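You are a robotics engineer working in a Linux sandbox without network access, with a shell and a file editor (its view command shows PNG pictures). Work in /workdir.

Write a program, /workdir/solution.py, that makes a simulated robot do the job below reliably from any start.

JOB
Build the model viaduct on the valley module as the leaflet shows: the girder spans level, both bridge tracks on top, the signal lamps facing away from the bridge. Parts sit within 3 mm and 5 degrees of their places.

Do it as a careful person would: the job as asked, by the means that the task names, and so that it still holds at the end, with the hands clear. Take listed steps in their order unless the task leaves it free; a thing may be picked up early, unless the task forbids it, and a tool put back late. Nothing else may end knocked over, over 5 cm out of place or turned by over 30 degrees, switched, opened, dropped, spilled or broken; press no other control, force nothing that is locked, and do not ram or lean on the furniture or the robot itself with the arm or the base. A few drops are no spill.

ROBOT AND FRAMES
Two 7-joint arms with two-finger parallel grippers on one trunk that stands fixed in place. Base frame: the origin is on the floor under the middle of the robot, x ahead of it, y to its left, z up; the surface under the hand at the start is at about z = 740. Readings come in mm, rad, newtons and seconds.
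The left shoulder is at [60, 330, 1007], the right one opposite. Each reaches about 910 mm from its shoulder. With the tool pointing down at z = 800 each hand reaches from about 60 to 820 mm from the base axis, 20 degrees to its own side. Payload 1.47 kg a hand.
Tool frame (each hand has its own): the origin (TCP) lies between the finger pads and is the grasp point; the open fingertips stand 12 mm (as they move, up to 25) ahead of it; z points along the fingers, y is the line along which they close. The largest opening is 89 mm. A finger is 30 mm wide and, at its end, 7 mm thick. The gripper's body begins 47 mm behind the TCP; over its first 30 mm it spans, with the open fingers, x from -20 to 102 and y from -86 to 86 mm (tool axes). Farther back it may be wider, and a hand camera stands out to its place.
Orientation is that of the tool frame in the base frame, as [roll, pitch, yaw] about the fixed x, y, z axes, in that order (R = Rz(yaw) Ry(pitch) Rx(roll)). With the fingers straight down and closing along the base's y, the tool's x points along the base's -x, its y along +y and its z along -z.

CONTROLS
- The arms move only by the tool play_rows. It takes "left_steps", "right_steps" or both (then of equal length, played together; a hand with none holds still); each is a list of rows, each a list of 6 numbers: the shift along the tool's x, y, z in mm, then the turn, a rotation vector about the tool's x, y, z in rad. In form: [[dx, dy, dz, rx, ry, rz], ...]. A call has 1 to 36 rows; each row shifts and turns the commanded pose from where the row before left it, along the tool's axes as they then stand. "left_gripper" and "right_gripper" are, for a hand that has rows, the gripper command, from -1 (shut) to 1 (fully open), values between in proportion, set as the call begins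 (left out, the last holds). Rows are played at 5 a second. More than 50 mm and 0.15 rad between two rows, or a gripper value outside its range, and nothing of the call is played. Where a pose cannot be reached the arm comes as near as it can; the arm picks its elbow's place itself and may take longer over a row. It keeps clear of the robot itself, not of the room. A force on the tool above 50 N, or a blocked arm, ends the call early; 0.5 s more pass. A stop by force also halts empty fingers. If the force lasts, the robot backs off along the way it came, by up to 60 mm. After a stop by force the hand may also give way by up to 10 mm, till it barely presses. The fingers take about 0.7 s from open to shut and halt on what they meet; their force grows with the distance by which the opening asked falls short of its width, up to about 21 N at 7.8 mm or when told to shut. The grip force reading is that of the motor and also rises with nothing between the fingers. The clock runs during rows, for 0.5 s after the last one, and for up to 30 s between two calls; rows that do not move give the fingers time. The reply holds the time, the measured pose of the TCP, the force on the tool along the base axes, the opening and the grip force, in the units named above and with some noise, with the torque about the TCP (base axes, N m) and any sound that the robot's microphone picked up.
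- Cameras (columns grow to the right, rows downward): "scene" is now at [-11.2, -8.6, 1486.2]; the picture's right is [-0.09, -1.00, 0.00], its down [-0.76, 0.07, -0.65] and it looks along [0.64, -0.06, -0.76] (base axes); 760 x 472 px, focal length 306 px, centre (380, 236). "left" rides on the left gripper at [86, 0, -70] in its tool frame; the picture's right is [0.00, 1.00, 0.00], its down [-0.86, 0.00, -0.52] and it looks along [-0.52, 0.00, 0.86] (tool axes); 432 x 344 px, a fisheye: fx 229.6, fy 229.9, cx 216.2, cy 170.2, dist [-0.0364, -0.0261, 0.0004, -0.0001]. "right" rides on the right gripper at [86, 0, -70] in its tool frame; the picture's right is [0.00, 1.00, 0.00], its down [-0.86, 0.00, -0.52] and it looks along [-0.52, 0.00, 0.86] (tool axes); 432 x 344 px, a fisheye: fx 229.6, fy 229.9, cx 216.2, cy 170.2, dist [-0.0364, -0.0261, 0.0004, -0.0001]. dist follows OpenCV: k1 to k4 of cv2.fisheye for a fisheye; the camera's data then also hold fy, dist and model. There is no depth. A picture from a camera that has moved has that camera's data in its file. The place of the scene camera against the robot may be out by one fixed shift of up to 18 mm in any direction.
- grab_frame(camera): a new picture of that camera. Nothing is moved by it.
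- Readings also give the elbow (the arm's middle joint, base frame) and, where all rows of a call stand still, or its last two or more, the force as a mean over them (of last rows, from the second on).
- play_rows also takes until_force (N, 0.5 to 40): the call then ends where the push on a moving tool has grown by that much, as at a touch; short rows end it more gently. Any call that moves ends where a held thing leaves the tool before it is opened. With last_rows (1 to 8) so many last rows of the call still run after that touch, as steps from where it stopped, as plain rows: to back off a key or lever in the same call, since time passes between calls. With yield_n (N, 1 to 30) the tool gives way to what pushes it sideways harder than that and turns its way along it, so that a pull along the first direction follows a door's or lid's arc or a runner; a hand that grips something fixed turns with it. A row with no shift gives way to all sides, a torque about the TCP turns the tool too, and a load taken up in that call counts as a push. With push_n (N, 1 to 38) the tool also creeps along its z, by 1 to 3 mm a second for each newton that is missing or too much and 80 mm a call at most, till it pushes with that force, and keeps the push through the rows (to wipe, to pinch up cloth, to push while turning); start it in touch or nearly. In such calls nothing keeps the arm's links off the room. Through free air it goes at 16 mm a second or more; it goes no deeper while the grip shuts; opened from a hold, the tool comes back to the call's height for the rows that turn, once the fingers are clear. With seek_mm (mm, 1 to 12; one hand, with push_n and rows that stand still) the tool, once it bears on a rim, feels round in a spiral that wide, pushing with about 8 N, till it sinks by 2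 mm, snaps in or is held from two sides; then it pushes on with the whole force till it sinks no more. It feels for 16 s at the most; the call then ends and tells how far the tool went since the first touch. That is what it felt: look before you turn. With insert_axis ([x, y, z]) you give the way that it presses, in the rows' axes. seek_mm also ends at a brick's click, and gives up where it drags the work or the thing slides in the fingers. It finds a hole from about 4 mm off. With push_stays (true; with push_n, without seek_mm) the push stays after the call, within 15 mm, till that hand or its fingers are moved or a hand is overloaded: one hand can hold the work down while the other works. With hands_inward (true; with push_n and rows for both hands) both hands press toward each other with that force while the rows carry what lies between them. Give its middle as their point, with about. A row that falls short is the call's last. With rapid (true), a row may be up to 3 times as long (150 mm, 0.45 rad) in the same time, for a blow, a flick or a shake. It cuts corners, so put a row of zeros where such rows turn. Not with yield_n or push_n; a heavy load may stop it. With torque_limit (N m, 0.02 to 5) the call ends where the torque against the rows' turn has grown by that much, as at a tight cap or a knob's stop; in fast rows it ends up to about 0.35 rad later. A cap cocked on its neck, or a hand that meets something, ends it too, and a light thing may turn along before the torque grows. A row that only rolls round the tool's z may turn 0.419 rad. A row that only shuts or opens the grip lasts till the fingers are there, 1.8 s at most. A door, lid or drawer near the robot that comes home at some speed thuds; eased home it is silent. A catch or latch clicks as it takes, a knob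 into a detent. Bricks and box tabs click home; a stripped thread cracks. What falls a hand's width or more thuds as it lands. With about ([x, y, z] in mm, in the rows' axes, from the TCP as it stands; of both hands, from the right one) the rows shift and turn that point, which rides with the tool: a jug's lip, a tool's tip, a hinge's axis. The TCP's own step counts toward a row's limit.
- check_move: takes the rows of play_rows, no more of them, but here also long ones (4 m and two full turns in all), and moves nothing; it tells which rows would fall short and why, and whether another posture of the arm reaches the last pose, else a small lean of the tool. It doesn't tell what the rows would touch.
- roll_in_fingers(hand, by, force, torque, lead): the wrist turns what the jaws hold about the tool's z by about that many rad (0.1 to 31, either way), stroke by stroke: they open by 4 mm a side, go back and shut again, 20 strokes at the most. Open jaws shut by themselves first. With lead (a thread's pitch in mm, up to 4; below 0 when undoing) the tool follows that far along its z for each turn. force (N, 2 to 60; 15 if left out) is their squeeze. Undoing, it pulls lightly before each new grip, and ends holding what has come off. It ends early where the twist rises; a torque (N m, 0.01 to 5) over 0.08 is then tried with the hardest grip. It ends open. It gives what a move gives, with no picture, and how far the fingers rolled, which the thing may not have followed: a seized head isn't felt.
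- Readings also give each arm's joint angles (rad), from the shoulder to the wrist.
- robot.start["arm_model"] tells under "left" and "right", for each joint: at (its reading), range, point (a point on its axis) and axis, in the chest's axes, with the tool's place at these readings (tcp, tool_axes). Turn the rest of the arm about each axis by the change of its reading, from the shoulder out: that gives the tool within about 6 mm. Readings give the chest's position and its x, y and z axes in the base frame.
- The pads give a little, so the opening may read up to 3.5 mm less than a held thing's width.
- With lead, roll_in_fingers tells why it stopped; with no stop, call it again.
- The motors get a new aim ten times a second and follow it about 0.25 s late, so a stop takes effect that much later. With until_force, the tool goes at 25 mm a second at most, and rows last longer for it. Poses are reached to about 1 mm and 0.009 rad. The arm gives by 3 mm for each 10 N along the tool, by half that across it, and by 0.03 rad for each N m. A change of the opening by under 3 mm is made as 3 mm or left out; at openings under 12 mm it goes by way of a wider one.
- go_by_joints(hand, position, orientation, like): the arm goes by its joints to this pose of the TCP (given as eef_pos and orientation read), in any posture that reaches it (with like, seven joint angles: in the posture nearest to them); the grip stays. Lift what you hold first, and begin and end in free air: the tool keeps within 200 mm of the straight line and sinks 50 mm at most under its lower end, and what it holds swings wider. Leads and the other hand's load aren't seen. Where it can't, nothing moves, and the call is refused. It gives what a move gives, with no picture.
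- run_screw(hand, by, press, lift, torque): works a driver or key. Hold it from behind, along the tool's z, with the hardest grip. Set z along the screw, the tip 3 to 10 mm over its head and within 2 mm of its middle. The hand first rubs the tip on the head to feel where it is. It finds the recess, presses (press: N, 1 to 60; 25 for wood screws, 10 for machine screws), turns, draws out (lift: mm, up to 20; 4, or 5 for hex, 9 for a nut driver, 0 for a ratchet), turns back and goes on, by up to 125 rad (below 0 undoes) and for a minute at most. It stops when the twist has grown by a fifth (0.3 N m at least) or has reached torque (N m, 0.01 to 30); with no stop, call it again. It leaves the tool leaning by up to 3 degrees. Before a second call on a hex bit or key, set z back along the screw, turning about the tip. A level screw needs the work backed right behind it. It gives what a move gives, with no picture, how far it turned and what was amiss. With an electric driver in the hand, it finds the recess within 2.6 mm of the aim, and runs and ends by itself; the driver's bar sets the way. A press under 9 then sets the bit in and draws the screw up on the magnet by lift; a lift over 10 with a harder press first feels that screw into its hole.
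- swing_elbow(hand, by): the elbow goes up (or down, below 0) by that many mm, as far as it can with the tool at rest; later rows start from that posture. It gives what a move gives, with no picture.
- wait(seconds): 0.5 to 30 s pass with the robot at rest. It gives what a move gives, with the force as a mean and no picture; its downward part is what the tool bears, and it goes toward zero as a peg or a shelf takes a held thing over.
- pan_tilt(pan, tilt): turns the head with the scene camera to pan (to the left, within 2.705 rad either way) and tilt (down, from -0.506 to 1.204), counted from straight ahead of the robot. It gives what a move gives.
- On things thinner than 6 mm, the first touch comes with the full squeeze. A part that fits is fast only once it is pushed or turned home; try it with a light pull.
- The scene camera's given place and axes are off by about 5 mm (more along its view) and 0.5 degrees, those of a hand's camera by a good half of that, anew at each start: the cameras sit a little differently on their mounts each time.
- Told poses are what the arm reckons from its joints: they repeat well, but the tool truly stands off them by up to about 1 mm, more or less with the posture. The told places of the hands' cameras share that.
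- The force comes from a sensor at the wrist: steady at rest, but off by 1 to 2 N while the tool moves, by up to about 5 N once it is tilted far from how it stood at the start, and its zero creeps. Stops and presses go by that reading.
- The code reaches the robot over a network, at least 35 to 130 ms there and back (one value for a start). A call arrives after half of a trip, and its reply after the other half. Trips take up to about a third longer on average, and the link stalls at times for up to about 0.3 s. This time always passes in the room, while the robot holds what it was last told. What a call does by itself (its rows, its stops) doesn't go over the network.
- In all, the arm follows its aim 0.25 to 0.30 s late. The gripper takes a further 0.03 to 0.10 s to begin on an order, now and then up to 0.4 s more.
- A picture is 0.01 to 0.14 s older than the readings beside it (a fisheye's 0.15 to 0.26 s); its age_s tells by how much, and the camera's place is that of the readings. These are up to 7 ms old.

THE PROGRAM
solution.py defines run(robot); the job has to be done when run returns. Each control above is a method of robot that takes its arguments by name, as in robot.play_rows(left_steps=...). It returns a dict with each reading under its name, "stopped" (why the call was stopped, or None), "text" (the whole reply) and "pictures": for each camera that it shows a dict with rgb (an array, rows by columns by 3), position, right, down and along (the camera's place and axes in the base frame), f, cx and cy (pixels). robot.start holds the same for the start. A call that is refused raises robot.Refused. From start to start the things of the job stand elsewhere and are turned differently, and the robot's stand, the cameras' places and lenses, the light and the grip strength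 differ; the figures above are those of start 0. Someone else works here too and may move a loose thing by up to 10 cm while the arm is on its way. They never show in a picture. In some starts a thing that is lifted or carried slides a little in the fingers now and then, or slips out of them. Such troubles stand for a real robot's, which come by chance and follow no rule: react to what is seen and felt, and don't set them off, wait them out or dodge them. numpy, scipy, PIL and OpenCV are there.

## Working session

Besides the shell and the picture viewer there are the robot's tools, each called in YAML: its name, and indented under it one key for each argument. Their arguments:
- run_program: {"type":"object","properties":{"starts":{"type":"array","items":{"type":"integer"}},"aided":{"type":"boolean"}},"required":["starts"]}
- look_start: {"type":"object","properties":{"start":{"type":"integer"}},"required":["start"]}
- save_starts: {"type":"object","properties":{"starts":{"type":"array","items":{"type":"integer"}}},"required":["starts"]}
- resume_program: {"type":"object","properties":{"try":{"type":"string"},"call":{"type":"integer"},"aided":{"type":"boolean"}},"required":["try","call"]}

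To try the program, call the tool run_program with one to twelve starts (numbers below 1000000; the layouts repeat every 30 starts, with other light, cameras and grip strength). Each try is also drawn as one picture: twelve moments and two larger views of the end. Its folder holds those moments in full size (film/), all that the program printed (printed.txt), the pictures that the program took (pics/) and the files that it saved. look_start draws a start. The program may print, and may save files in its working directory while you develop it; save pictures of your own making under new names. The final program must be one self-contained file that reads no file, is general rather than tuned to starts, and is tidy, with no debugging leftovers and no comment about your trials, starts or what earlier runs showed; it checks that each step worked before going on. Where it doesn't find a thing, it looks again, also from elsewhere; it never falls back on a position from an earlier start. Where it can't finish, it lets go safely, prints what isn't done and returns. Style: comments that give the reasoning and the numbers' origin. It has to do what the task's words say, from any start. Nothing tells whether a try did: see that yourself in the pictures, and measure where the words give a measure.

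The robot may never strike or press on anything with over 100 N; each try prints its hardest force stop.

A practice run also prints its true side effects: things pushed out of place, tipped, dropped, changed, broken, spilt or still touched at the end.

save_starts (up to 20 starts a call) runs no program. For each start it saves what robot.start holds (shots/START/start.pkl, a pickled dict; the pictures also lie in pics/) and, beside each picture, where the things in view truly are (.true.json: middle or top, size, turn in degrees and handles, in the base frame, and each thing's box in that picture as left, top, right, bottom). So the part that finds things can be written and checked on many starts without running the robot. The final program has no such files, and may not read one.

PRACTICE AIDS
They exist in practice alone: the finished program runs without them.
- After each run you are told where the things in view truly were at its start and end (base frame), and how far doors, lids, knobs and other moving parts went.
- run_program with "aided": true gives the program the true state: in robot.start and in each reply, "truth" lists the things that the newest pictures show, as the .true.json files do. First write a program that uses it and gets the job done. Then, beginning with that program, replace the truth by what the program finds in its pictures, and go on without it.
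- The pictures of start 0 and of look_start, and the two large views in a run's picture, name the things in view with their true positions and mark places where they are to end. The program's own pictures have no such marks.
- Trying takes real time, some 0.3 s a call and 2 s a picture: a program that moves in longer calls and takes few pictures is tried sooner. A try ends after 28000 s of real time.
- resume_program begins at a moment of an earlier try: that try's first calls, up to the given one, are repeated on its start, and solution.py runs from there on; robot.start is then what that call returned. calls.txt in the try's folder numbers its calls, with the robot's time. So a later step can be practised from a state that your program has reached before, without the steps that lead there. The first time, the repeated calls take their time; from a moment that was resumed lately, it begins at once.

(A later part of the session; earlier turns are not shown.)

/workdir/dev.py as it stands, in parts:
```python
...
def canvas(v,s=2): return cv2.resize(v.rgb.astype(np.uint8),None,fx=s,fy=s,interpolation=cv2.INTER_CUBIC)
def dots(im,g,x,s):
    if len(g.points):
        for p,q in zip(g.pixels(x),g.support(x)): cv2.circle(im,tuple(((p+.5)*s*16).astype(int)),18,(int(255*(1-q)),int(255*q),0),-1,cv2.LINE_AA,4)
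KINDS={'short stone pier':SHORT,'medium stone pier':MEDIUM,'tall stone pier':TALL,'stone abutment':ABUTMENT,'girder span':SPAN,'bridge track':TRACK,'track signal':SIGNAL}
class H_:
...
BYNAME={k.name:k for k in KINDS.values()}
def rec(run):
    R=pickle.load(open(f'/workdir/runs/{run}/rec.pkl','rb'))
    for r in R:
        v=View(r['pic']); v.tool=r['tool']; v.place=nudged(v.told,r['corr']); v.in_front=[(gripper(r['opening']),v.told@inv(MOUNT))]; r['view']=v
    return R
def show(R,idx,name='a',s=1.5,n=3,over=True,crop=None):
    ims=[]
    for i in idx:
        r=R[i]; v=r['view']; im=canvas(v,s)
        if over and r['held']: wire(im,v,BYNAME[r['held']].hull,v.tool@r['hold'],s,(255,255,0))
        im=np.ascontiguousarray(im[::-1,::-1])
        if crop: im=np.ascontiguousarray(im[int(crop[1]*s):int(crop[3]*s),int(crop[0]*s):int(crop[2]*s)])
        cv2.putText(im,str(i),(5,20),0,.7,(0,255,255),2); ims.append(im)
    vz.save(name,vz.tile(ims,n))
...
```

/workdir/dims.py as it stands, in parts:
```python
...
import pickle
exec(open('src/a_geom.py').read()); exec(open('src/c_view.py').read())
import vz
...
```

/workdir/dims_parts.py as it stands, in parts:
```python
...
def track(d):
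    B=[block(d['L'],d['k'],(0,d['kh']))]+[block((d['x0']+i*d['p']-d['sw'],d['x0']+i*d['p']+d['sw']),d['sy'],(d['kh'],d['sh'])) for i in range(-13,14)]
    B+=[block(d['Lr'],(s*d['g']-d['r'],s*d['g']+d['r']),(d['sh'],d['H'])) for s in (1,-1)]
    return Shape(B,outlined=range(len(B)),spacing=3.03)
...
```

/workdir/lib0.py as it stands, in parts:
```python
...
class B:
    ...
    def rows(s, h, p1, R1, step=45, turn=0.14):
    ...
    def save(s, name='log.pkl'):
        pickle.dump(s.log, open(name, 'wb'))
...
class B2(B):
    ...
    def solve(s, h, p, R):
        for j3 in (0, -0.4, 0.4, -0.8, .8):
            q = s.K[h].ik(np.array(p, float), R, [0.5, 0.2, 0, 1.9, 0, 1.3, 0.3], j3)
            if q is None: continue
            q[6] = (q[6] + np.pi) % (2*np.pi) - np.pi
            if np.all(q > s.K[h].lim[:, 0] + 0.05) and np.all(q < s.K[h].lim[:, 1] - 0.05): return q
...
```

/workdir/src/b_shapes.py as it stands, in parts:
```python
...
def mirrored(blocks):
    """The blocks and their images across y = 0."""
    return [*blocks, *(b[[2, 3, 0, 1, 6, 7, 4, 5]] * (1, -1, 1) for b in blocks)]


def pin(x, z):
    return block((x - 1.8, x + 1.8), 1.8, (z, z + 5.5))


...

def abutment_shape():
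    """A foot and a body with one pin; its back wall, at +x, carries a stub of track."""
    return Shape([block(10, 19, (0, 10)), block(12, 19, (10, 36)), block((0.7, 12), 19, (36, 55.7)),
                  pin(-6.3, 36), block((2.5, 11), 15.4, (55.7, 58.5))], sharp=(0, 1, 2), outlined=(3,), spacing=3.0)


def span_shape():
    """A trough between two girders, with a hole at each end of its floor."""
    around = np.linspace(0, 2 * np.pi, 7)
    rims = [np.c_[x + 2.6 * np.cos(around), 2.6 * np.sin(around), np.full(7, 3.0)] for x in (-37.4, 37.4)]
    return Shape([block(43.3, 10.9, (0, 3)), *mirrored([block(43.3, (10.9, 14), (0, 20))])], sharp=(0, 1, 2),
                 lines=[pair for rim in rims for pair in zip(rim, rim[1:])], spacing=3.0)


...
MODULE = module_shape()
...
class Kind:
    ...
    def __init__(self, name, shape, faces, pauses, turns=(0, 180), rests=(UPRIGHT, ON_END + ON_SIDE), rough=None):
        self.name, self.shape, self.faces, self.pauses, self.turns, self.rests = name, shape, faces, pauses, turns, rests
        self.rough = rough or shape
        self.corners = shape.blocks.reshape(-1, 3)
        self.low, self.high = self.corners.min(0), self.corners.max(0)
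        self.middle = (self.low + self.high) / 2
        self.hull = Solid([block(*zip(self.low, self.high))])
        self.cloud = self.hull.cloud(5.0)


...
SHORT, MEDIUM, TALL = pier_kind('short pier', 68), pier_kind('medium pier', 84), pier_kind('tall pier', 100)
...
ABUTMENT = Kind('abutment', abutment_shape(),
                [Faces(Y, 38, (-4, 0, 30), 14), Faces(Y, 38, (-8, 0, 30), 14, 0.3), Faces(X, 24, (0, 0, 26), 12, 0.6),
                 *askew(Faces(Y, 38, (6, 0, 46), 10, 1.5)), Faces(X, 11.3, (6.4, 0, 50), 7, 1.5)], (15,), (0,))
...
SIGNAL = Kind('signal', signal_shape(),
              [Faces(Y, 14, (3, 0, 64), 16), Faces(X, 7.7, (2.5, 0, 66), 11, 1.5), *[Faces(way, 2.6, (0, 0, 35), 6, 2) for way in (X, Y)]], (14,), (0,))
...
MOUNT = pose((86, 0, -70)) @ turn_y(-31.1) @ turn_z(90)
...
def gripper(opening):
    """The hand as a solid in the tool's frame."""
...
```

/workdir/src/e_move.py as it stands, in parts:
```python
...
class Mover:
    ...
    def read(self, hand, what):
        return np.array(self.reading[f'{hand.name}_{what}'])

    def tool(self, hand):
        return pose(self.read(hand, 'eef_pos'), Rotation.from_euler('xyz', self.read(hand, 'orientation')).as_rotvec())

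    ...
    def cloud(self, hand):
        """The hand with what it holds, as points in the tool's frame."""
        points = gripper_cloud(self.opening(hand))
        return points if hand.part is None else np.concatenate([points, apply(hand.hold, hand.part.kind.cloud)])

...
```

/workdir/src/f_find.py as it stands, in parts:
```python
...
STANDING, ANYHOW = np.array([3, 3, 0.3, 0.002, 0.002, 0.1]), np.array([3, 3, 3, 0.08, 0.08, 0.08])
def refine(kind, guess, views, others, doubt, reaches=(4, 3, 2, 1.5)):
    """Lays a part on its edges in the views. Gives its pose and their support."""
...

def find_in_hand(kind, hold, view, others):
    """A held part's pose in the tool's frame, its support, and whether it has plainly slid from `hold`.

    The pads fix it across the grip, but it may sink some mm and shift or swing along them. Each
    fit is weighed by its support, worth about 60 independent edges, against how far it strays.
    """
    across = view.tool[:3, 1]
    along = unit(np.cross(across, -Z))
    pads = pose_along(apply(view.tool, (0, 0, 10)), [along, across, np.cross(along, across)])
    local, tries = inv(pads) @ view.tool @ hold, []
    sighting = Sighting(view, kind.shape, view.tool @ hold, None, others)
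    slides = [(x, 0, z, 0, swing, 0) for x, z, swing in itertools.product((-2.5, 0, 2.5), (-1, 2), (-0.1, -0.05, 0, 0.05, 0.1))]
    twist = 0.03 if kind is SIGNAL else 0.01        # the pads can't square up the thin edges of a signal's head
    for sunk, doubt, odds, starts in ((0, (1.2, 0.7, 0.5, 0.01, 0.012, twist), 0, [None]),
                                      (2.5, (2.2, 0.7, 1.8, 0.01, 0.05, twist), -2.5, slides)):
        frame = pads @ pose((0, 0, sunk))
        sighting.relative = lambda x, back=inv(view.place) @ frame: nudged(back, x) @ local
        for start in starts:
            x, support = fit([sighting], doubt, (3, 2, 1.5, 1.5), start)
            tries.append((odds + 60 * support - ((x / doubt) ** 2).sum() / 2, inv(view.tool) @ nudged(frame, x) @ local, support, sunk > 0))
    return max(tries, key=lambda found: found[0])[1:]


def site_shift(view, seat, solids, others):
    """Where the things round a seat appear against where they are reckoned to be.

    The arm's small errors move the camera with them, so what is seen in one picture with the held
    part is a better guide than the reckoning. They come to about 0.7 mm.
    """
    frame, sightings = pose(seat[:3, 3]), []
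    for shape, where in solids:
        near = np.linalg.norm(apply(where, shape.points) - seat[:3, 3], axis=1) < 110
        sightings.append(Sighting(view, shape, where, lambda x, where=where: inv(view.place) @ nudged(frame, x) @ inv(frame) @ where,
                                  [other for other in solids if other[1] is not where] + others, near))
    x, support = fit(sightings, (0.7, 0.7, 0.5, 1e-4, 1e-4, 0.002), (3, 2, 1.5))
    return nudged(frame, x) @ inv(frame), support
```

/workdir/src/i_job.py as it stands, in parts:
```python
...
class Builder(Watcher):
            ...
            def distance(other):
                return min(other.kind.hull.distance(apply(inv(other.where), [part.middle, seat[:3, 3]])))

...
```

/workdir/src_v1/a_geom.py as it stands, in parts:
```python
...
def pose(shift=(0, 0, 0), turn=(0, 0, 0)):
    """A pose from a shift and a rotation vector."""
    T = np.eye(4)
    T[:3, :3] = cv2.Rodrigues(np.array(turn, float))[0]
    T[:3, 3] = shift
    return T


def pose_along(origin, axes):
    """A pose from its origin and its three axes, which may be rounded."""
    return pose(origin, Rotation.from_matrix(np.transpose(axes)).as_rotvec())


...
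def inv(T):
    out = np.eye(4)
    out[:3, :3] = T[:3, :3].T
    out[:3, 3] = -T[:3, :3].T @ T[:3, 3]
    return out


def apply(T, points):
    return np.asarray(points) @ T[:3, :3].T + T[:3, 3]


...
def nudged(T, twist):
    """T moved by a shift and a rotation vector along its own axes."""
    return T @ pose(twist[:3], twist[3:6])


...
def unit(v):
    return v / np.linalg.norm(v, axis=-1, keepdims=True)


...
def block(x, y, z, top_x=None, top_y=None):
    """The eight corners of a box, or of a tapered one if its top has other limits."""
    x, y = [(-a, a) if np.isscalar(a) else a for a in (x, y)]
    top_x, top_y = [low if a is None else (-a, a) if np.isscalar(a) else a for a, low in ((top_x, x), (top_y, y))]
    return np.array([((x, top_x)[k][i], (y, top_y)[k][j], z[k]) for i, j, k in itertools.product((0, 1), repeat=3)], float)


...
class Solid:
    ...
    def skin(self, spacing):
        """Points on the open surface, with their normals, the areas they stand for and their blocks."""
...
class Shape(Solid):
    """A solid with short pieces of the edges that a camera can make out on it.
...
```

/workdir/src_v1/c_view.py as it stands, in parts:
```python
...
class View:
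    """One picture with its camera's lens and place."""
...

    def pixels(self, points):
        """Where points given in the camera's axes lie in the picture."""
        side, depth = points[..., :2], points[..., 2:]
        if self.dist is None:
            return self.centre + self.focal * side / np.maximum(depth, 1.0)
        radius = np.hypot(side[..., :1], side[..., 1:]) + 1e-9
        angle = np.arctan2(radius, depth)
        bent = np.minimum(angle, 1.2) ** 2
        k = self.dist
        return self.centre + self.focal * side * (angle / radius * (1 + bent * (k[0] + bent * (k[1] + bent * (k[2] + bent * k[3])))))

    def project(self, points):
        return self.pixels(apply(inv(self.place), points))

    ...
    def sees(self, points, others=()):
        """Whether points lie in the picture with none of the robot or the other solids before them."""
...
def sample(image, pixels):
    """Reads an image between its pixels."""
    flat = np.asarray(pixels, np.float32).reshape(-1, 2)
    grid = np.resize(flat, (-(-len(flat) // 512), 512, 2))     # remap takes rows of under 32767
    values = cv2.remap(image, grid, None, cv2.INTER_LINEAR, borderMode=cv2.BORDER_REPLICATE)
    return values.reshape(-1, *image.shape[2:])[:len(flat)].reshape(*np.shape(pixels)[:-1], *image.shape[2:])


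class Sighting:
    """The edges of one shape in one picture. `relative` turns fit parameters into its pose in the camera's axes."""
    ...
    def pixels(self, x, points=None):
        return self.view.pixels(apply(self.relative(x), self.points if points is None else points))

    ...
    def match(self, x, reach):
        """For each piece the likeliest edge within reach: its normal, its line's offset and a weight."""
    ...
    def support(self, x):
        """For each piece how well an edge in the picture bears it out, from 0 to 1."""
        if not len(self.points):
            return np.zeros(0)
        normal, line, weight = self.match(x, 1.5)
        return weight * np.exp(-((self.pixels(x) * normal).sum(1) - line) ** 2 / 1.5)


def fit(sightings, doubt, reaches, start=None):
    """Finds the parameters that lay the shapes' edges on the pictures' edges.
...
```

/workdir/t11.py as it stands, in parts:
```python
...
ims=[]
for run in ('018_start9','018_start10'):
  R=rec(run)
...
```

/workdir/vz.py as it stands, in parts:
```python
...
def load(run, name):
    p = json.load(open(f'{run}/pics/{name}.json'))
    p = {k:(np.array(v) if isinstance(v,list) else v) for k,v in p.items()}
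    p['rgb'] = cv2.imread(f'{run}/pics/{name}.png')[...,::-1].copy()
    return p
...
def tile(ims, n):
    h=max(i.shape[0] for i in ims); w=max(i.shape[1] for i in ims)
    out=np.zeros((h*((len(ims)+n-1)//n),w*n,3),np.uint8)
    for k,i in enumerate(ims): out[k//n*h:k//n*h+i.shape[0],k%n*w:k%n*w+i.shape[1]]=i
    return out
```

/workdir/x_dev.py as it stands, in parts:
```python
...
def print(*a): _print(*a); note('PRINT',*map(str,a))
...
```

View /workdir/v/a.png

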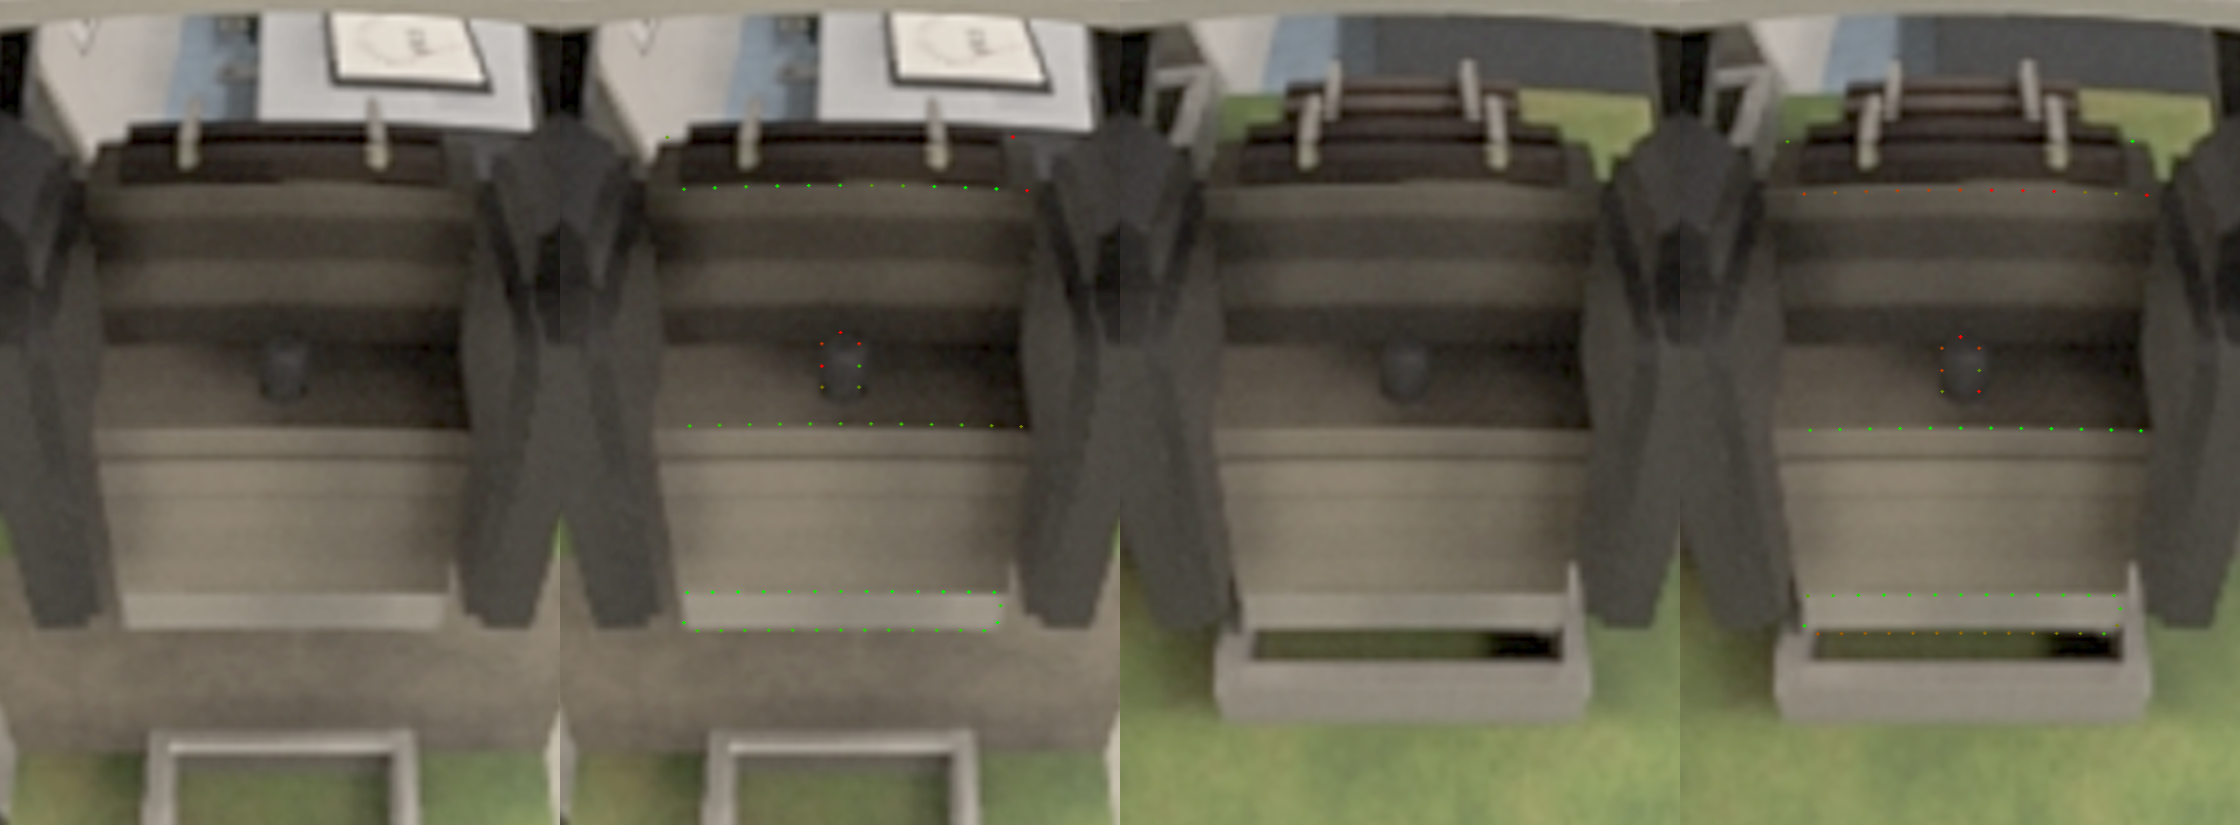

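```bash
cd /workdir && cat > t15.py <<'E'
exec(open('/workdir/dev.py').read())
import sys
ims=[]
for run,i in eval(sys.argv[1]):
    R=rec(run); r=R[i]; v=r['view']; k=BYNAME[sys.argv[2]]
    w=min([p[1] for p in r['parts'] if p[0]==k.name and p[1] is not None],key=lambda w:np.linalg.norm(w[:3,3]-v.tool[:3,3]))
    w,sup=refine(k,w,[v],[(MODULE,r['module'])],STANDING/3); print(run,i,round(sup,2))
    s=6; a=canvas(v,s); a=(255*(a/255.)**0.6).astype(np.uint8); b=a.copy()
    g=Sighting(v,k.shape,w,lambda x:inv(v.place)@w,[(MODULE,r['module'])]); dots(b,g,0,s)
    c=(v.project(apply(w,k.middle))*s).astype(int); h=250
    ims+=[np.ascontiguousarray(cv2.getRectSubPix(m,(2*h-60,2*h),tuple(map(float,c)))[::-1,::-1]) for m in (a,b)]
vz.save('a',vz.tile(ims,4))
E
python3 t15.py "[('019_start14',32),('019_start14',33),('019_start14',34),('019_start14',35),('019_start13',27),('019_start13',28)]" abutment
```

```text
019_start14 32 0.67
019_start14 33 0.53
019_start14 34 0.39
019_start14 35 0.54
019_start13 27 0.62
019_start13 28 0.73
```

View /workdir/v/a.png

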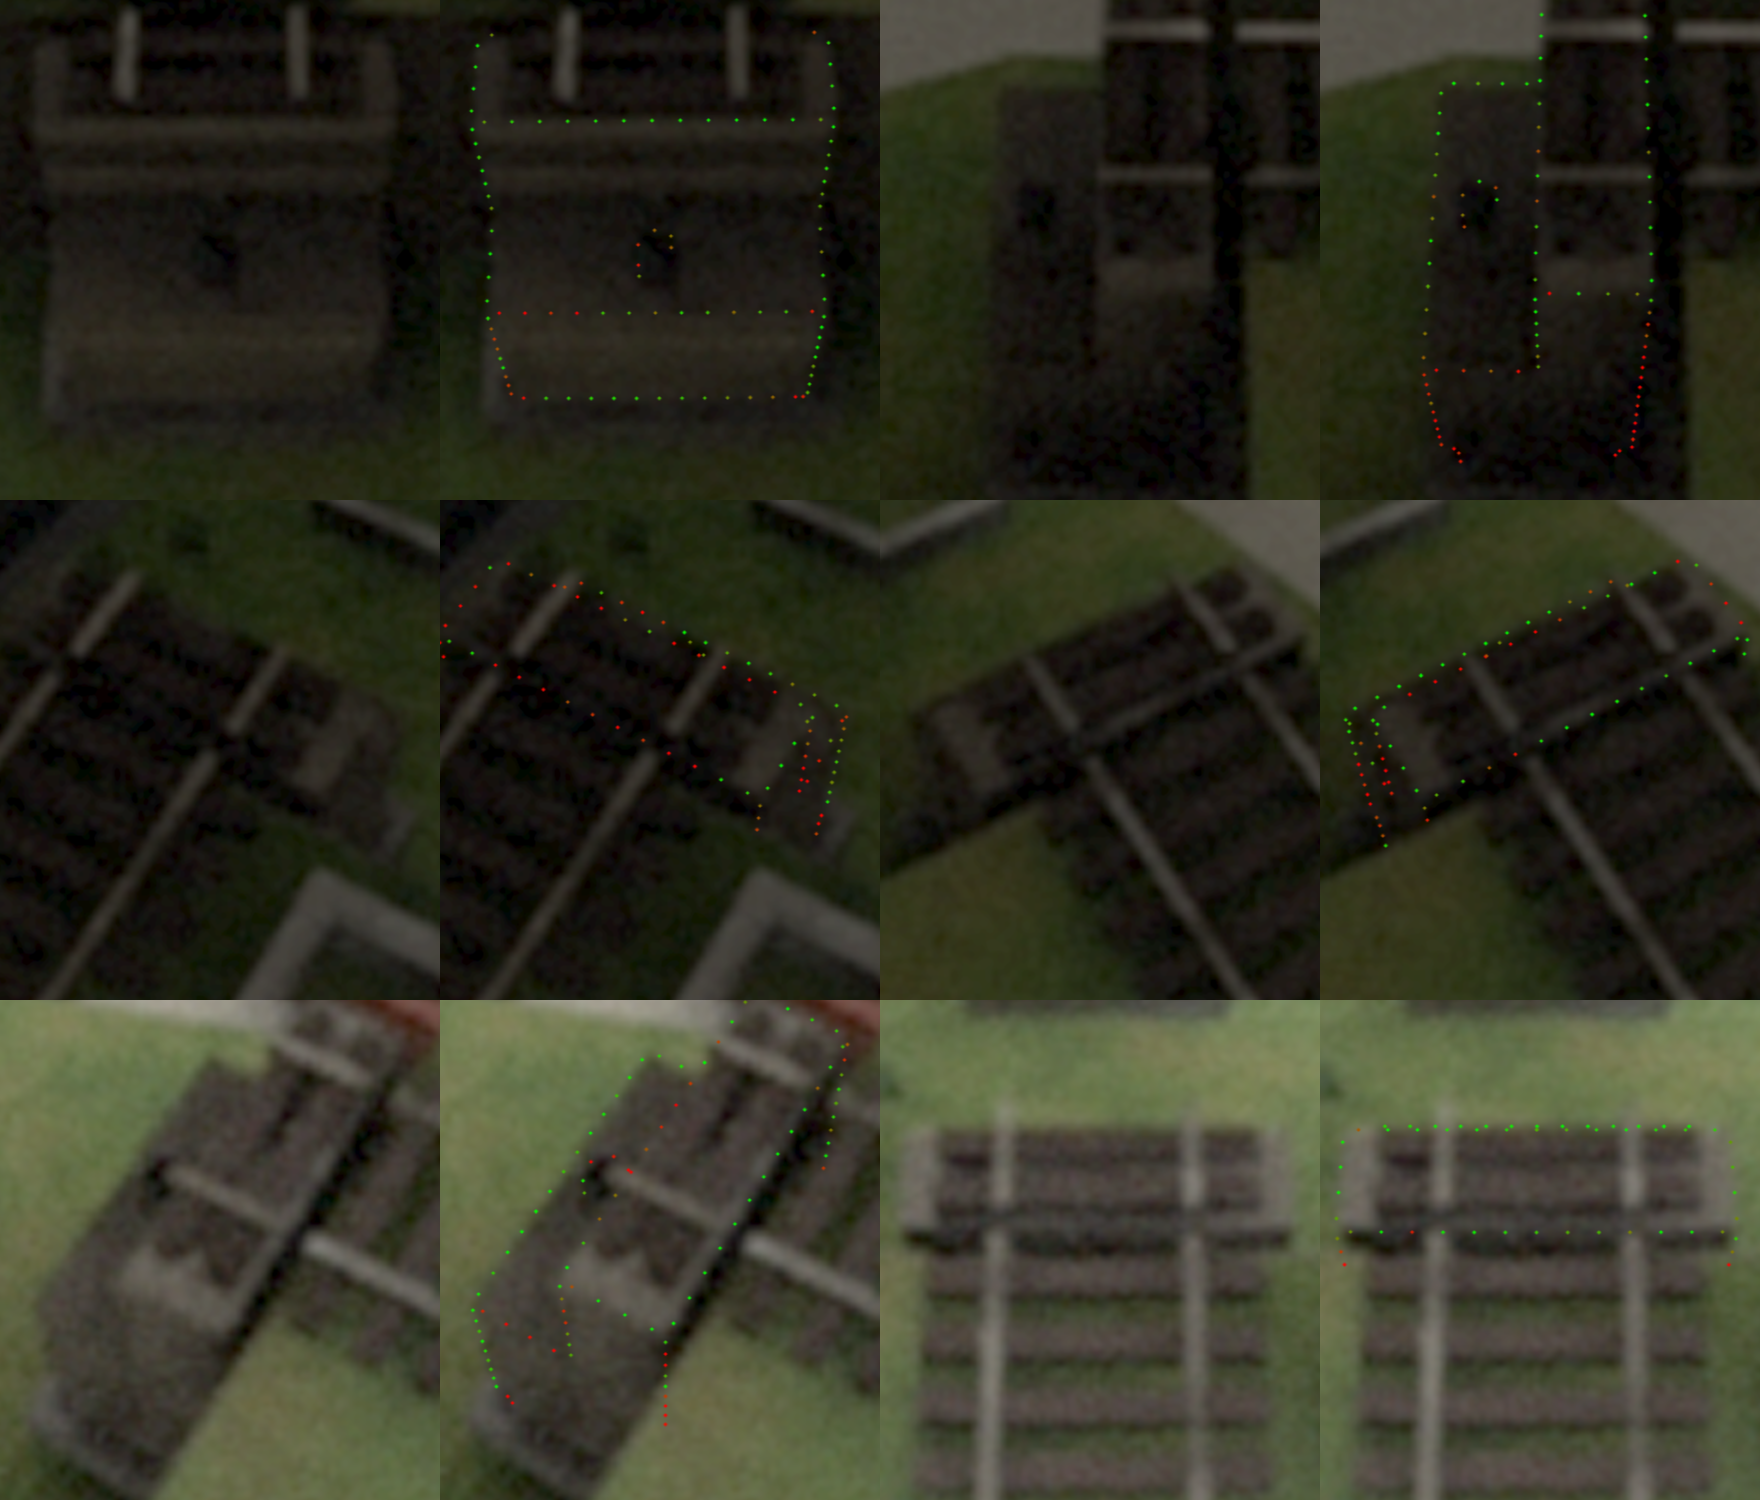

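```bash
cd /workdir && cat > t16.py <<'E'
exec(open('/workdir/dev.py').read())
import sys
runs=['018_start9','018_start10']+[f'019_start{i}' for i in range(11,19)]
tex={}
for run in runs:
    R=rec(run)
    # noise against brightness
    bins=np.array([0,10,20,35,55,80,120,170,256]); acc=[[] for _ in bins[1:]]
    for r in R[1:60:4]:
        v=r['view']; g=cv2.GaussianBlur(v.rgb.mean(2),(0,0),2)[40:-60,90:-90]; s=np.linalg.norm(v.slopes[0][40:-60,90:-90],axis=2)
        for b in range(len(acc)): acc[b].append(s[(g>=bins[b])&(g<bins[b+1])])
    print(run,' '.join(f'{np.percentile(np.concatenate(a),20):.2f}' if len(np.concatenate(a))>300 else ' -  ' for a in acc),' grain',f"{np.mean([r['view'].grain for r in R[1:60:4]]):.2f}",'mean',int(np.mean([r['view'].rgb[40:-60,90:-90].mean() for r in R[1:60:4]])))
    for k in (ABUTMENT,MEDIUM):
      prof={}
      for r in R[21:110]:
        v=r['view']
        for n,w,b in r['parts']:
            if n==k.name and w is not None and np.linalg.norm(apply(w,k.middle)-v.place[:3,3])<190 and v.sees(apply(w,k.middle)[None])[0]:
                oth=[(MODULE,r['module'])]+[(BYNAME[a].shape,c) for a,c,_ in r['parts'] if c is not None and c is not w]
                w2,sup=refine(k,w,[v],oth,STANDING/3)
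                if sup<0.65: continue
                z=np.arange(0.25,k.high[2]-5,0.5)
                for f,(ax,sg) in enumerate(((0,-1),(0,1),(1,1),(1,-1))):
                    P=np.zeros((len(z),5,3)); P[...,2]=z[:,None]; P[...,1-ax]=(np.linspace(-6,6,5) if ax==0 or k is not ABUTMENT else np.linspace(3,9,5)); P=P.reshape(-1,3)
                    for d in np.arange(20,-5,-0.25):
                        if d==20: P[:,ax]=sg*d
                        out=k.shape.distance(P)>0.2; P[out,ax]=sg*d
                    W=apply(w2,P); e=apply(inv(w2),v.place[:3,3])
                    if sg*e[ax]<60: continue
                    ok=v.sees(W,oth+[(k.shape,w2)]).reshape(-1,5); c=np.log(sample(v.rgb,v.project(W)).mean(1)+3).reshape(-1,5)
                    c=np.where(ok.all(1),c.mean(1),np.nan); prof.setdefault(min(f,2),[]).append(c-np.nanmean(c) if ok.all(1).sum()>40 else c*np.nan)
      for f in prof: tex[k.name,f,run]=np.nanmean(prof[f],0)
cols=[]
for k in (ABUTMENT,MEDIUM):
    for f in range(3):
        a=np.full((170,len(runs)+1),np.nan)
        for j,run in enumerate(runs):
            if (k.name,f,run) in tex: t=tex[k.name,f,run]; a[:len(t),j]=t
        cols.append(a)
a=np.concatenate(cols,1)[::-1]; im=np.dstack([np.clip(128+a*250,0,255)]*3); im[np.isnan(a)]=(0,0,90); im=cv2.resize(im.astype(np.uint8),None,fx=16,fy=5,interpolation=cv2.INTER_NEAREST)
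for z in range(0,85,10): cv2.putText(im,str(z),(165,850-z*10),0,.45,(255,255,0),1); cv2.line(im,(160,850-z*10),(176,850-z*10),(255,255,0))
vz.save('a',im)
E
OMP_NUM_THREADS=1 python3 -W ignore t16.py
```

```text
018_start9 0.45 0.77 0.63 0.68 0.88 1.01 0.69 0.54  grain 1.02 mean 109
018_start10 0.65 1.04 0.76 0.57 0.99 0.91 0.70 0.45  grain 1.03 mean 105
019_start11 0.40 0.52 0.49 0.55 0.85 0.75 0.50 0.39  grain 0.80 mean 95
019_start12 0.55 0.76 0.64 0.71 1.08 0.89 0.75 0.50  grain 1.11 mean 95
019_start13 0.65 0.84 0.63 0.75 1.03 0.90 0.63 0.38  grain 0.98 mean 89
019_start14 0.33 0.46 0.37 0.33 0.76 0.71 0.45 0.34  grain 0.58 mean 48
019_start15 0.48 0.81 0.52 0.69 0.86 0.73 0.46 0.43  grain 0.86 mean 93
019_start16 0.45 0.82 0.64 0.65 1.00 0.94 0.65 0.43  grain 1.03 mean 99
019_start17 0.41 0.53 0.42 0.62 0.87 0.83 0.46 0.42  grain 0.79 mean 96
019_start18 0.56 0.76 0.51 0.81 0.91 0.72 0.57 0.49  grain 0.96 mean 93
```

View /workdir/v/a.png

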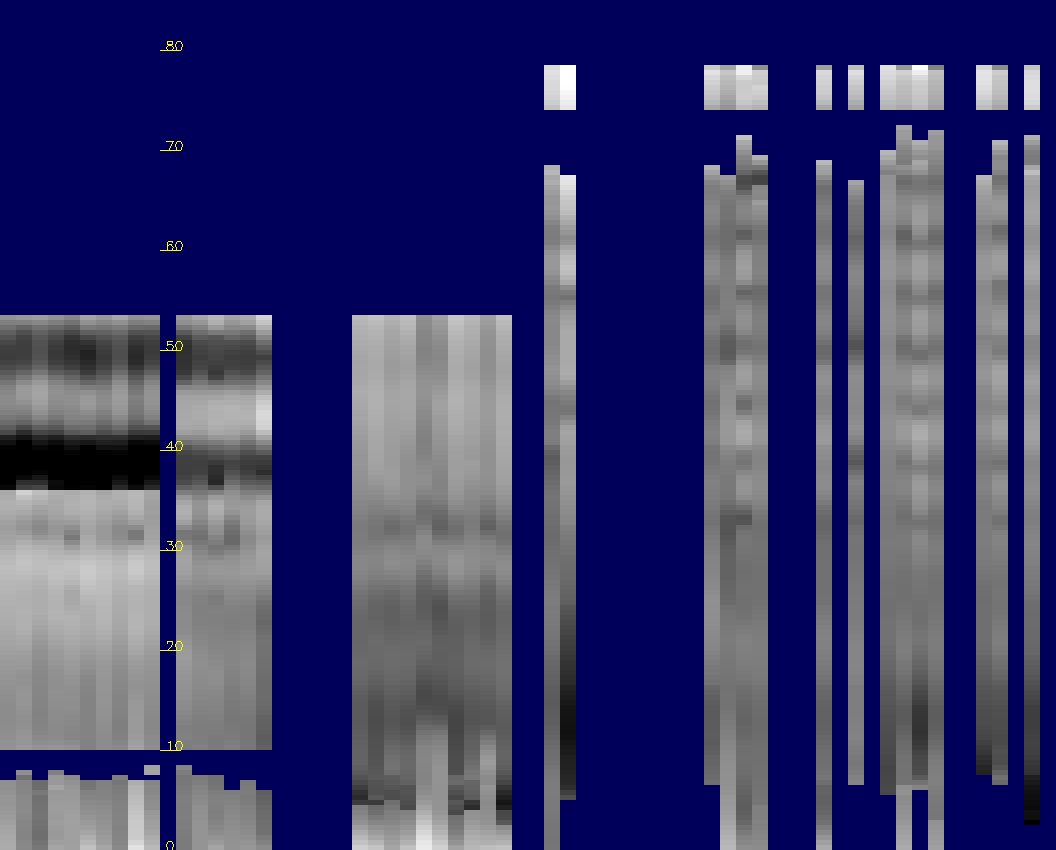

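```bash
cd /workdir && cp -r src src_v2 && python3 - <<'E'
import re
p='src/b_shapes.py'; s=open(p).read()
old=s[s.index('def abutment_shape'):s.index('def span_shape')]
new='''def abutment_shape():
    """A foot and a body with one pin; its back wall, at +x, has light and dark courses and carries a stub of track."""
    courses = [((x, -19, z), (x, 19, z)) for x in (0.7, 12) for z in (41.2, 47, 52.3)]
    return Shape([block(10, 19, (0, 10)), block(12, 19, (10, 36)), block((0.7, 12), 19, (36, 55.7)), pin(-6.3, 36),
                  *mirrored([block((0.7, 12), (8.1, 9.4), (58.4, 61))]), block((1.5, 11), 15.4, (55.7, 58.4))],
                 sharp=(0, 1, 2), outlined=(3, 4, 5), lines=courses, spacing=3.0)


'''
s=s.replace(old,new); open(p,'w').write(s)
E
cat > t17.py <<'E'
exec(open('/workdir/dev.py').read())
import sys
# per-piece mean support and offset for a kind over close views with good fits
k=BYNAME[sys.argv[1]]; runs=['018_start9','018_start10']+[f'019_start{i}' for i in range(11,19)]
S=[[] for _ in k.shape.points]; A=[]; rows=[]
for run in runs:
    R=rec(run)
    for i,r in enumerate(R[21:70]):
        v=r['view']
        for n,w,b in r['parts']:
            if n==k.name and w is not None and np.linalg.norm(apply(w,k.middle)-v.place[:3,3])<190 and v.sees(apply(w,k.middle)[None])[0]:
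                if not any(KINDS.get(t['name']) is k and np.linalg.norm(t['centre']-apply(w,k.middle))<3 for t in r['truth']): continue
                oth=[(MODULE,r['module'])]+[(BYNAME[a].shape,c) for a,c,_ in r['parts'] if c is not None and c is not w]
                w2,sup=refine(k,w,[v],oth,STANDING/3); A.append(sup)
                g=Sighting(v,k.shape,w2,lambda x:inv(v.place)@w2,oth)
                if not len(g.points): continue
                nrm,line,wt=g.match(0,2.5); px=g.pixels(0); off=line-(px*nrm).sum(1)
                J=np.stack([((g.pixels(0,g.points+d)-px)*nrm).sum(1) for d in np.eye(3)],1)
                for p,d,q,o,j,ww in zip(g.points,g.pieces,g.support(0),off,J,wt):
                    ax=np.abs(d).argmax(); key=(ax,*[round(abs(p[a]) if a==1 else p[a],1) for a in range(3) if a!=ax]); j=j*(1,np.sign(p[1]),1)
                    rows.append((key,q,o,j,ww))
print(len(A),np.percentile(A,[5,25,50,75])*100)
for key in sorted({r[0] for r in rows}):
    rr=[r for r in rows if r[0]==key]
    if len(rr)<80: continue
    J=np.array([r[3] for r in rr]); o=np.array([r[2] for r in rr]); w=np.array([r[4] for r in rr]); J[:,key[0]]=0
    x=np.linalg.solve(J.T@(J*w[:,None])+np.eye(3)*len(rr)*0.02,J.T@(w*o))
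    print('xyz'[key[0]],*key[1:],len(rr),f'{np.mean([r[1] for r in rr]):.2f}',x.round(1))
E
OMP_NUM_THREADS=1 python3 -W ignore t17.py abutment
```

```text
158 [56.4 67.4 74.9 78.8]
x 1.8 41.5 163 0.62 [ 0.   0.3 -1.1]
x 8.1 61.0 292 0.93 [ 0.  -0.  -0.2]
x 9.4 61.0 904 0.86 [ 0.   0.2 -0.3]
x 19.0 0.0 162 0.87 [0.  0.1 0.4]
x 19.0 10.0 135 0.56 [ 0.  -0.1 -0.9]
x 19.0 36.0 995 0.80 [ 0.   0.  -0.4]
x 19.0 55.7 1190 0.85 [ 0.   0.1 -0.1]
y -12.0 10.0 936 0.56 [-0.   0.  -0.3]
y -12.0 36.0 1617 0.67 [-0.1  0.  -0.5]
y -10.0 0.0 394 0.71 [ 0.1  0.  -0.3]
y 0.7 41.2 1368 0.83 [0.1 0.  0.1]
y 0.7 47.0 1398 0.83 [ 0.2  0.  -0.2]
y 0.7 52.3 1429 0.83 [ 0.2  0.  -0. ]
y 0.7 55.7 1695 0.63 [0.1 0.  0.5]
y 0.7 58.4 188 0.46 [0.2 0.  0. ]
y 0.7 61.0 113 0.70 [ 0.2  0.  -0.1]
y 10.0 0.0 140 0.70 [-0.2  0.   0.2]
y 12.0 10.0 241 0.63 [ 0.   0.  -0.6]
y 12.0 41.2 343 0.69 [-0.2  0.  -0.1]
y 12.0 47.0 428 0.67 [-0.1  0.  -0.2]
y 12.0 52.3 646 0.66 [-0.1  0.   0.1]
y 12.0 55.7 1122 0.78 [-0.   0.   0.2]
y 12.0 58.4 82 0.47 [ 0.3  0.  -0.1]
y 12.0 61.0 212 0.69 [-0.2  0.  -0.3]
z -12.0 19.0 1709 0.77 [-0.  0.  0.]
z -10.0 19.0 267 0.70 [-0.4  0.1  0. ]
z -8.1 1.8 291 0.80 [-0.1  0.2  0. ]
z -4.5 1.8 183 0.66 [-0.2  0.   0. ]
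z 0.7 8.1 126 0.82 [0.1 0.1 0. ]
z 0.7 9.4 176 0.80 [0.2 0.1 0. ]
z 0.7 19.0 1479 0.75 [ 0.2 -0.1  0. ]
z 10.0 19.0 179 0.78 [0.  0.1 0. ]
z 12.0 8.1 169 0.82 [-0.2 -0.   0. ]
z 12.0 9.4 126 0.79 [-0.  -0.1  0. ]
z 12.0 19.0 1769 0.79 [-0.1 -0.1  0. ]
```

```bash
cd /workdir && python3 - <<'E'
p='src/c_view.py'; s=open(p).read()
s=s.replace('''    def pixels(self, points):
        """Where points given''','''    @functools.cached_property
    def detail(self):
        """The fine light and dark pattern, with strong edges counting little more than faint ones."""
        grey = self.rgb.mean(2)
        return np.tanh((cv2.GaussianBlur(grey, (0, 0), 1.0) - cv2.GaussianBlur(grey, (0, 0), 2.5)) / (2 * self.grain))

    def pixels(self, points):
        """Where points given''')
open(p,'w').write(s)
p='src/f_find.py'; s=open(p).read()
old=s[s.index('def find_in_hand'):s.index('def site_shift')]
new='''def looks_of(kind, where, view):
    """Points over what a view shows of a part, and the pattern there."""
    points, normals = kind.skin
    points = points[(unit(apply(inv(where), view.place[:3, 3]) - points) * normals).sum(1) > 0.2]
    points = points[view.sees(apply(where, points), [(kind.shape, where)])]
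    return points, sample(view.detail, view.project(apply(where, points)))


def likeness(looks, where, view):
    """How well a part at a pose shows the pattern that it showed before: a correlation, 1 at best."""
    points, before = looks
    now = sample(view.detail, view.project(apply(where, points))) if len(points) else before
    return before @ now / (np.linalg.norm(before) * np.linalg.norm(now) + 1)


def find_in_hand(kind, hold, looks, view, others):
    """A held part's pose in the tool's frame, its support, and whether it has plainly slid from `hold`.

    The pads fix it across the grip, but it may sink some mm and shift or swing along them. Each
    fit is weighed by its support, worth about 60 independent edges, against how far it strays.
    Parallel edges also fit one row off, but then the part doesn't look as it did a moment ago.
    """
    across = view.tool[:3, 1]
    along = unit(np.cross(across, -Z))
    pads = pose_along(apply(view.tool, (0, 0, 10)), [along, across, np.cross(along, across)])
    local, tries = inv(pads) @ view.tool @ hold, []
    sighting = Sighting(view, kind.shape, view.tool @ hold, None, others)
    slides = [(x, 0, z, 0, swing, 0) for x, z, swing in itertools.product((-2.5, 0, 2.5), (-1, 2), (-0.1, -0.05, 0, 0.05, 0.1))]
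    twist = 0.03 if kind is SIGNAL else 0.01        # the pads can't square up the thin edges of a signal's head
    models = [(0, (1.2, 0.7, 0.5, 0.01, 0.012, twist), 0, [None]), (2.5, (2.2, 0.7, 1.8, 0.01, 0.05, twist), -2.5, slides)]
    for sunk, doubt, odds, starts in models[:2 if looks else 1]:
        frame = pads @ pose((0, 0, sunk))
        sighting.relative = lambda x, back=inv(view.place) @ frame: nudged(back, x) @ local
        for start in starts:
            x, support = fit([sighting], doubt, (3, 2, 1.5, 1.5), start)
            where = nudged(frame, x) @ local
            score = odds + 60 * support - ((x / doubt) ** 2).sum() / 2 + (LW * likeness(looks, where, view) if looks else 0)
            tries.append((score, inv(view.tool) @ where, support, sunk > 0))
    return max(tries, key=lambda found: found[0])[1:]


'''
s=s.replace(old,new); open(p,'w').write(s)
p='src/b_shapes.py'; s=open(p).read()
s=s.replace("        self.cloud = self.hull.cloud(5.0)\n","        self.cloud, self.skin = self.hull.cloud(5.0), shape.skin(1.2)[:2]\n"); open(p,'w').write(s)
E
cat > t18.py <<'E'
exec(open('/workdir/dev.py').read())
import sys,os
runs=sorted(r for r in os.listdir('runs') if r[:3] in('017','018','019'))[int(sys.argv[1])::2]
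out=[]
for run in runs:
    R=rec(run)
    for LW in (0,20):
      prev=None
      for i,r in enumerate(R[:135]):
        if not r['held']: prev=None; continue
        v=r['view']; k=BYNAME[r['held']]; oth=[(MODULE,r['module'])]+[(BYNAME[a].shape,c) for a,c,_ in r['parts'] if c is not None]
        if prev is None: hold=r['hold']; looks=(np.zeros((0,3)),np.zeros(0)); first=1
        else: first=0
        T=[t for t in r['truth'] if KINDS.get(t['name']) is k and np.linalg.norm(t['centre']-apply(v.tool@hold,k.middle))<14]
        h,sup,slid=find_in_hand(k,hold,looks,v,oth); lk=likeness(looks,v.tool@h,v)
        if slid: hold=h
        looks=looks_of(k,v.tool@h,v); prev=1
        if T:
            w=v.tool@h; e=apply(w,k.middle)-T[0]['centre']; tl=np.degrees(np.arccos(w[2,2]))-T[0]['tilt']
            out.append((LW,run,i,k.name,first,e,tl,sup,slid,lk))
pickle.dump(out,open(f'o{sys.argv[1]}','wb'))
E
cat > t18s.py <<'E'
import pickle,numpy as np
np.set_printoptions(precision=1,suppress=True,linewidth=160)
O=pickle.load(open('o0','rb'))+pickle.load(open('o1','rb'))
for LW in sorted({o[0] for o in O}):
    P=[o for o in O if o[0]==LW]; bad=[o for o in P if np.abs(o[5]).max()>2.3 or abs(o[6])>2.6]
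    print(LW,len(P),'slid',sum(o[8] for o in P),'bad',len(bad))
    last=None
    for o in bad:
        if last!=(o[1],o[3]): print('  ',o[1],o[2],o[3],o[4],o[5],f'{o[6]:.1f} {o[7]:.2f} {o[8]} lk {o[9]:.2f}')
        last=o[1],o[3]
for k in sorted({o[3] for o in O}): print(k,np.percentile([o[9]*100 for o in O if o[0] and o[3]==k and not o[4]],[2,10,50,90]),np.percentile([o[7]*100 for o in O if o[0] and o[3]==k],[2,10,50,90]))
E
export OMP_NUM_THREADS=1; time (python3 -W ignore t18.py 0 & python3 -W ignore t18.py 1; wait); python3 t18s.py
```

```text
Still running in the background as job /tmp/bash_jobs.1000/10f8ca9c9c13 (pid 4407).bash:  4414 Killed                     python3 -W ignore t18.py 1
```

```bash
cd /workdir && kill -- -$(cat /tmp/bash_jobs.1000/10f8ca9c9c13/pid); free -m; df -h . | tail -1; python3 - <<'E'
s=open('dev.py').read()
old=s[s.index('def rec(run)'):s.index('def show')]
new='''class Rec(dict):
    def __missing__(r,key):
        assert key=='view'
        v=View(r['pic']); v.tool=r['tool']; v.place=nudged(v.told,r['corr']); v.in_front=[(gripper(r['opening']),v.told@inv(MOUNT))]; v.hand=_HH[r['hand']]
        if KEEP: r['view']=v
        return v
_HH={n:H_(n) for n in('left','right')}; KEEP=False
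def rec(run): return [Rec(r) for r in pickle.load(open(f'/workdir/runs/{run}/rec.pkl','rb'))]
'''
open('dev.py','w').write(s.replace(old,new))
E
export OMP_NUM_THREADS=1; time (python3 -W ignore t18.py 0 & python3 -W ignore t18.py 1; wait); python3 t18s.py
```

```text
               total        used        free      shared  buff/cache   available
Mem:            3984         364        3640          13         200        3620
Swap:              0           0           0
/dev/vda        252G  3.6G   78G   5% /
0 532 slid 21 bad 16
   017_start2 29 abutment 0 [ 0.2  4.  -0.7] 7.1 0.82 True lk 0.49
   017_start5 25 abutment 0 [ 0.1 -2.9 -2. ] -2.0 0.62 True lk 0.62
   019_start15 24 abutment 0 [-0.5 -2.9 -3.6] 6.7 0.73 True lk 0.28
   017_start3 114 signal 0 [ 1.1 -2.5 -0.3] 0.5 0.70 True lk 0.81
   017_start6 70 medium pier 1 [ 0.9  2.1 -1.3] -3.0 0.75 True lk 0.00
   019_start16 53 medium pier 1 [ 0.9 -0.1  4.7] 2.1 0.68 True lk 0.00
20 532 slid 20 bad 17
   017_start5 25 abutment 0 [ 0.1 -3.  -2. ] -2.0 0.62 True lk 0.62
   017_start3 114 signal 0 [ 1.1 -2.5 -0.3] 0.5 0.70 True lk 0.81
   017_start6 70 medium pier 1 [ 0.9  2.1 -1.3] -3.0 0.75 True lk 0.00
   019_start16 53 medium pier 1 [ 0.9 -0.1  4.7] 2.1 0.68 True lk 0.00
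abutment [27.1 56.3 81.7 98.8] [48.2 52.2 74.5 83.8]
bridge track [89.8 93.5 95.9 98.2] [80.3 82.2 86.2 89.5]
girder span [56.3 67.6 85.7 94. ] [62.4 67.3 73.1 82.8]
medium pier [71.  76.9 86.2 90. ] [63.4 67.6 76.7 81.9]
short pier [55.4 59.  79.3 91.4] [67.5 72.9 76.8 81.5]
signal [67.7 78.4 86.5 97.2] [55.4 59.1 66.1 72.7]
tall pier [68.2 68.6 79.2 91.1] [70.  71.7 74.9 81.2]bash: kill: (-4407) - No such process

real	1m22.822s
user	2m17.698s
sys	0m0.867s
```

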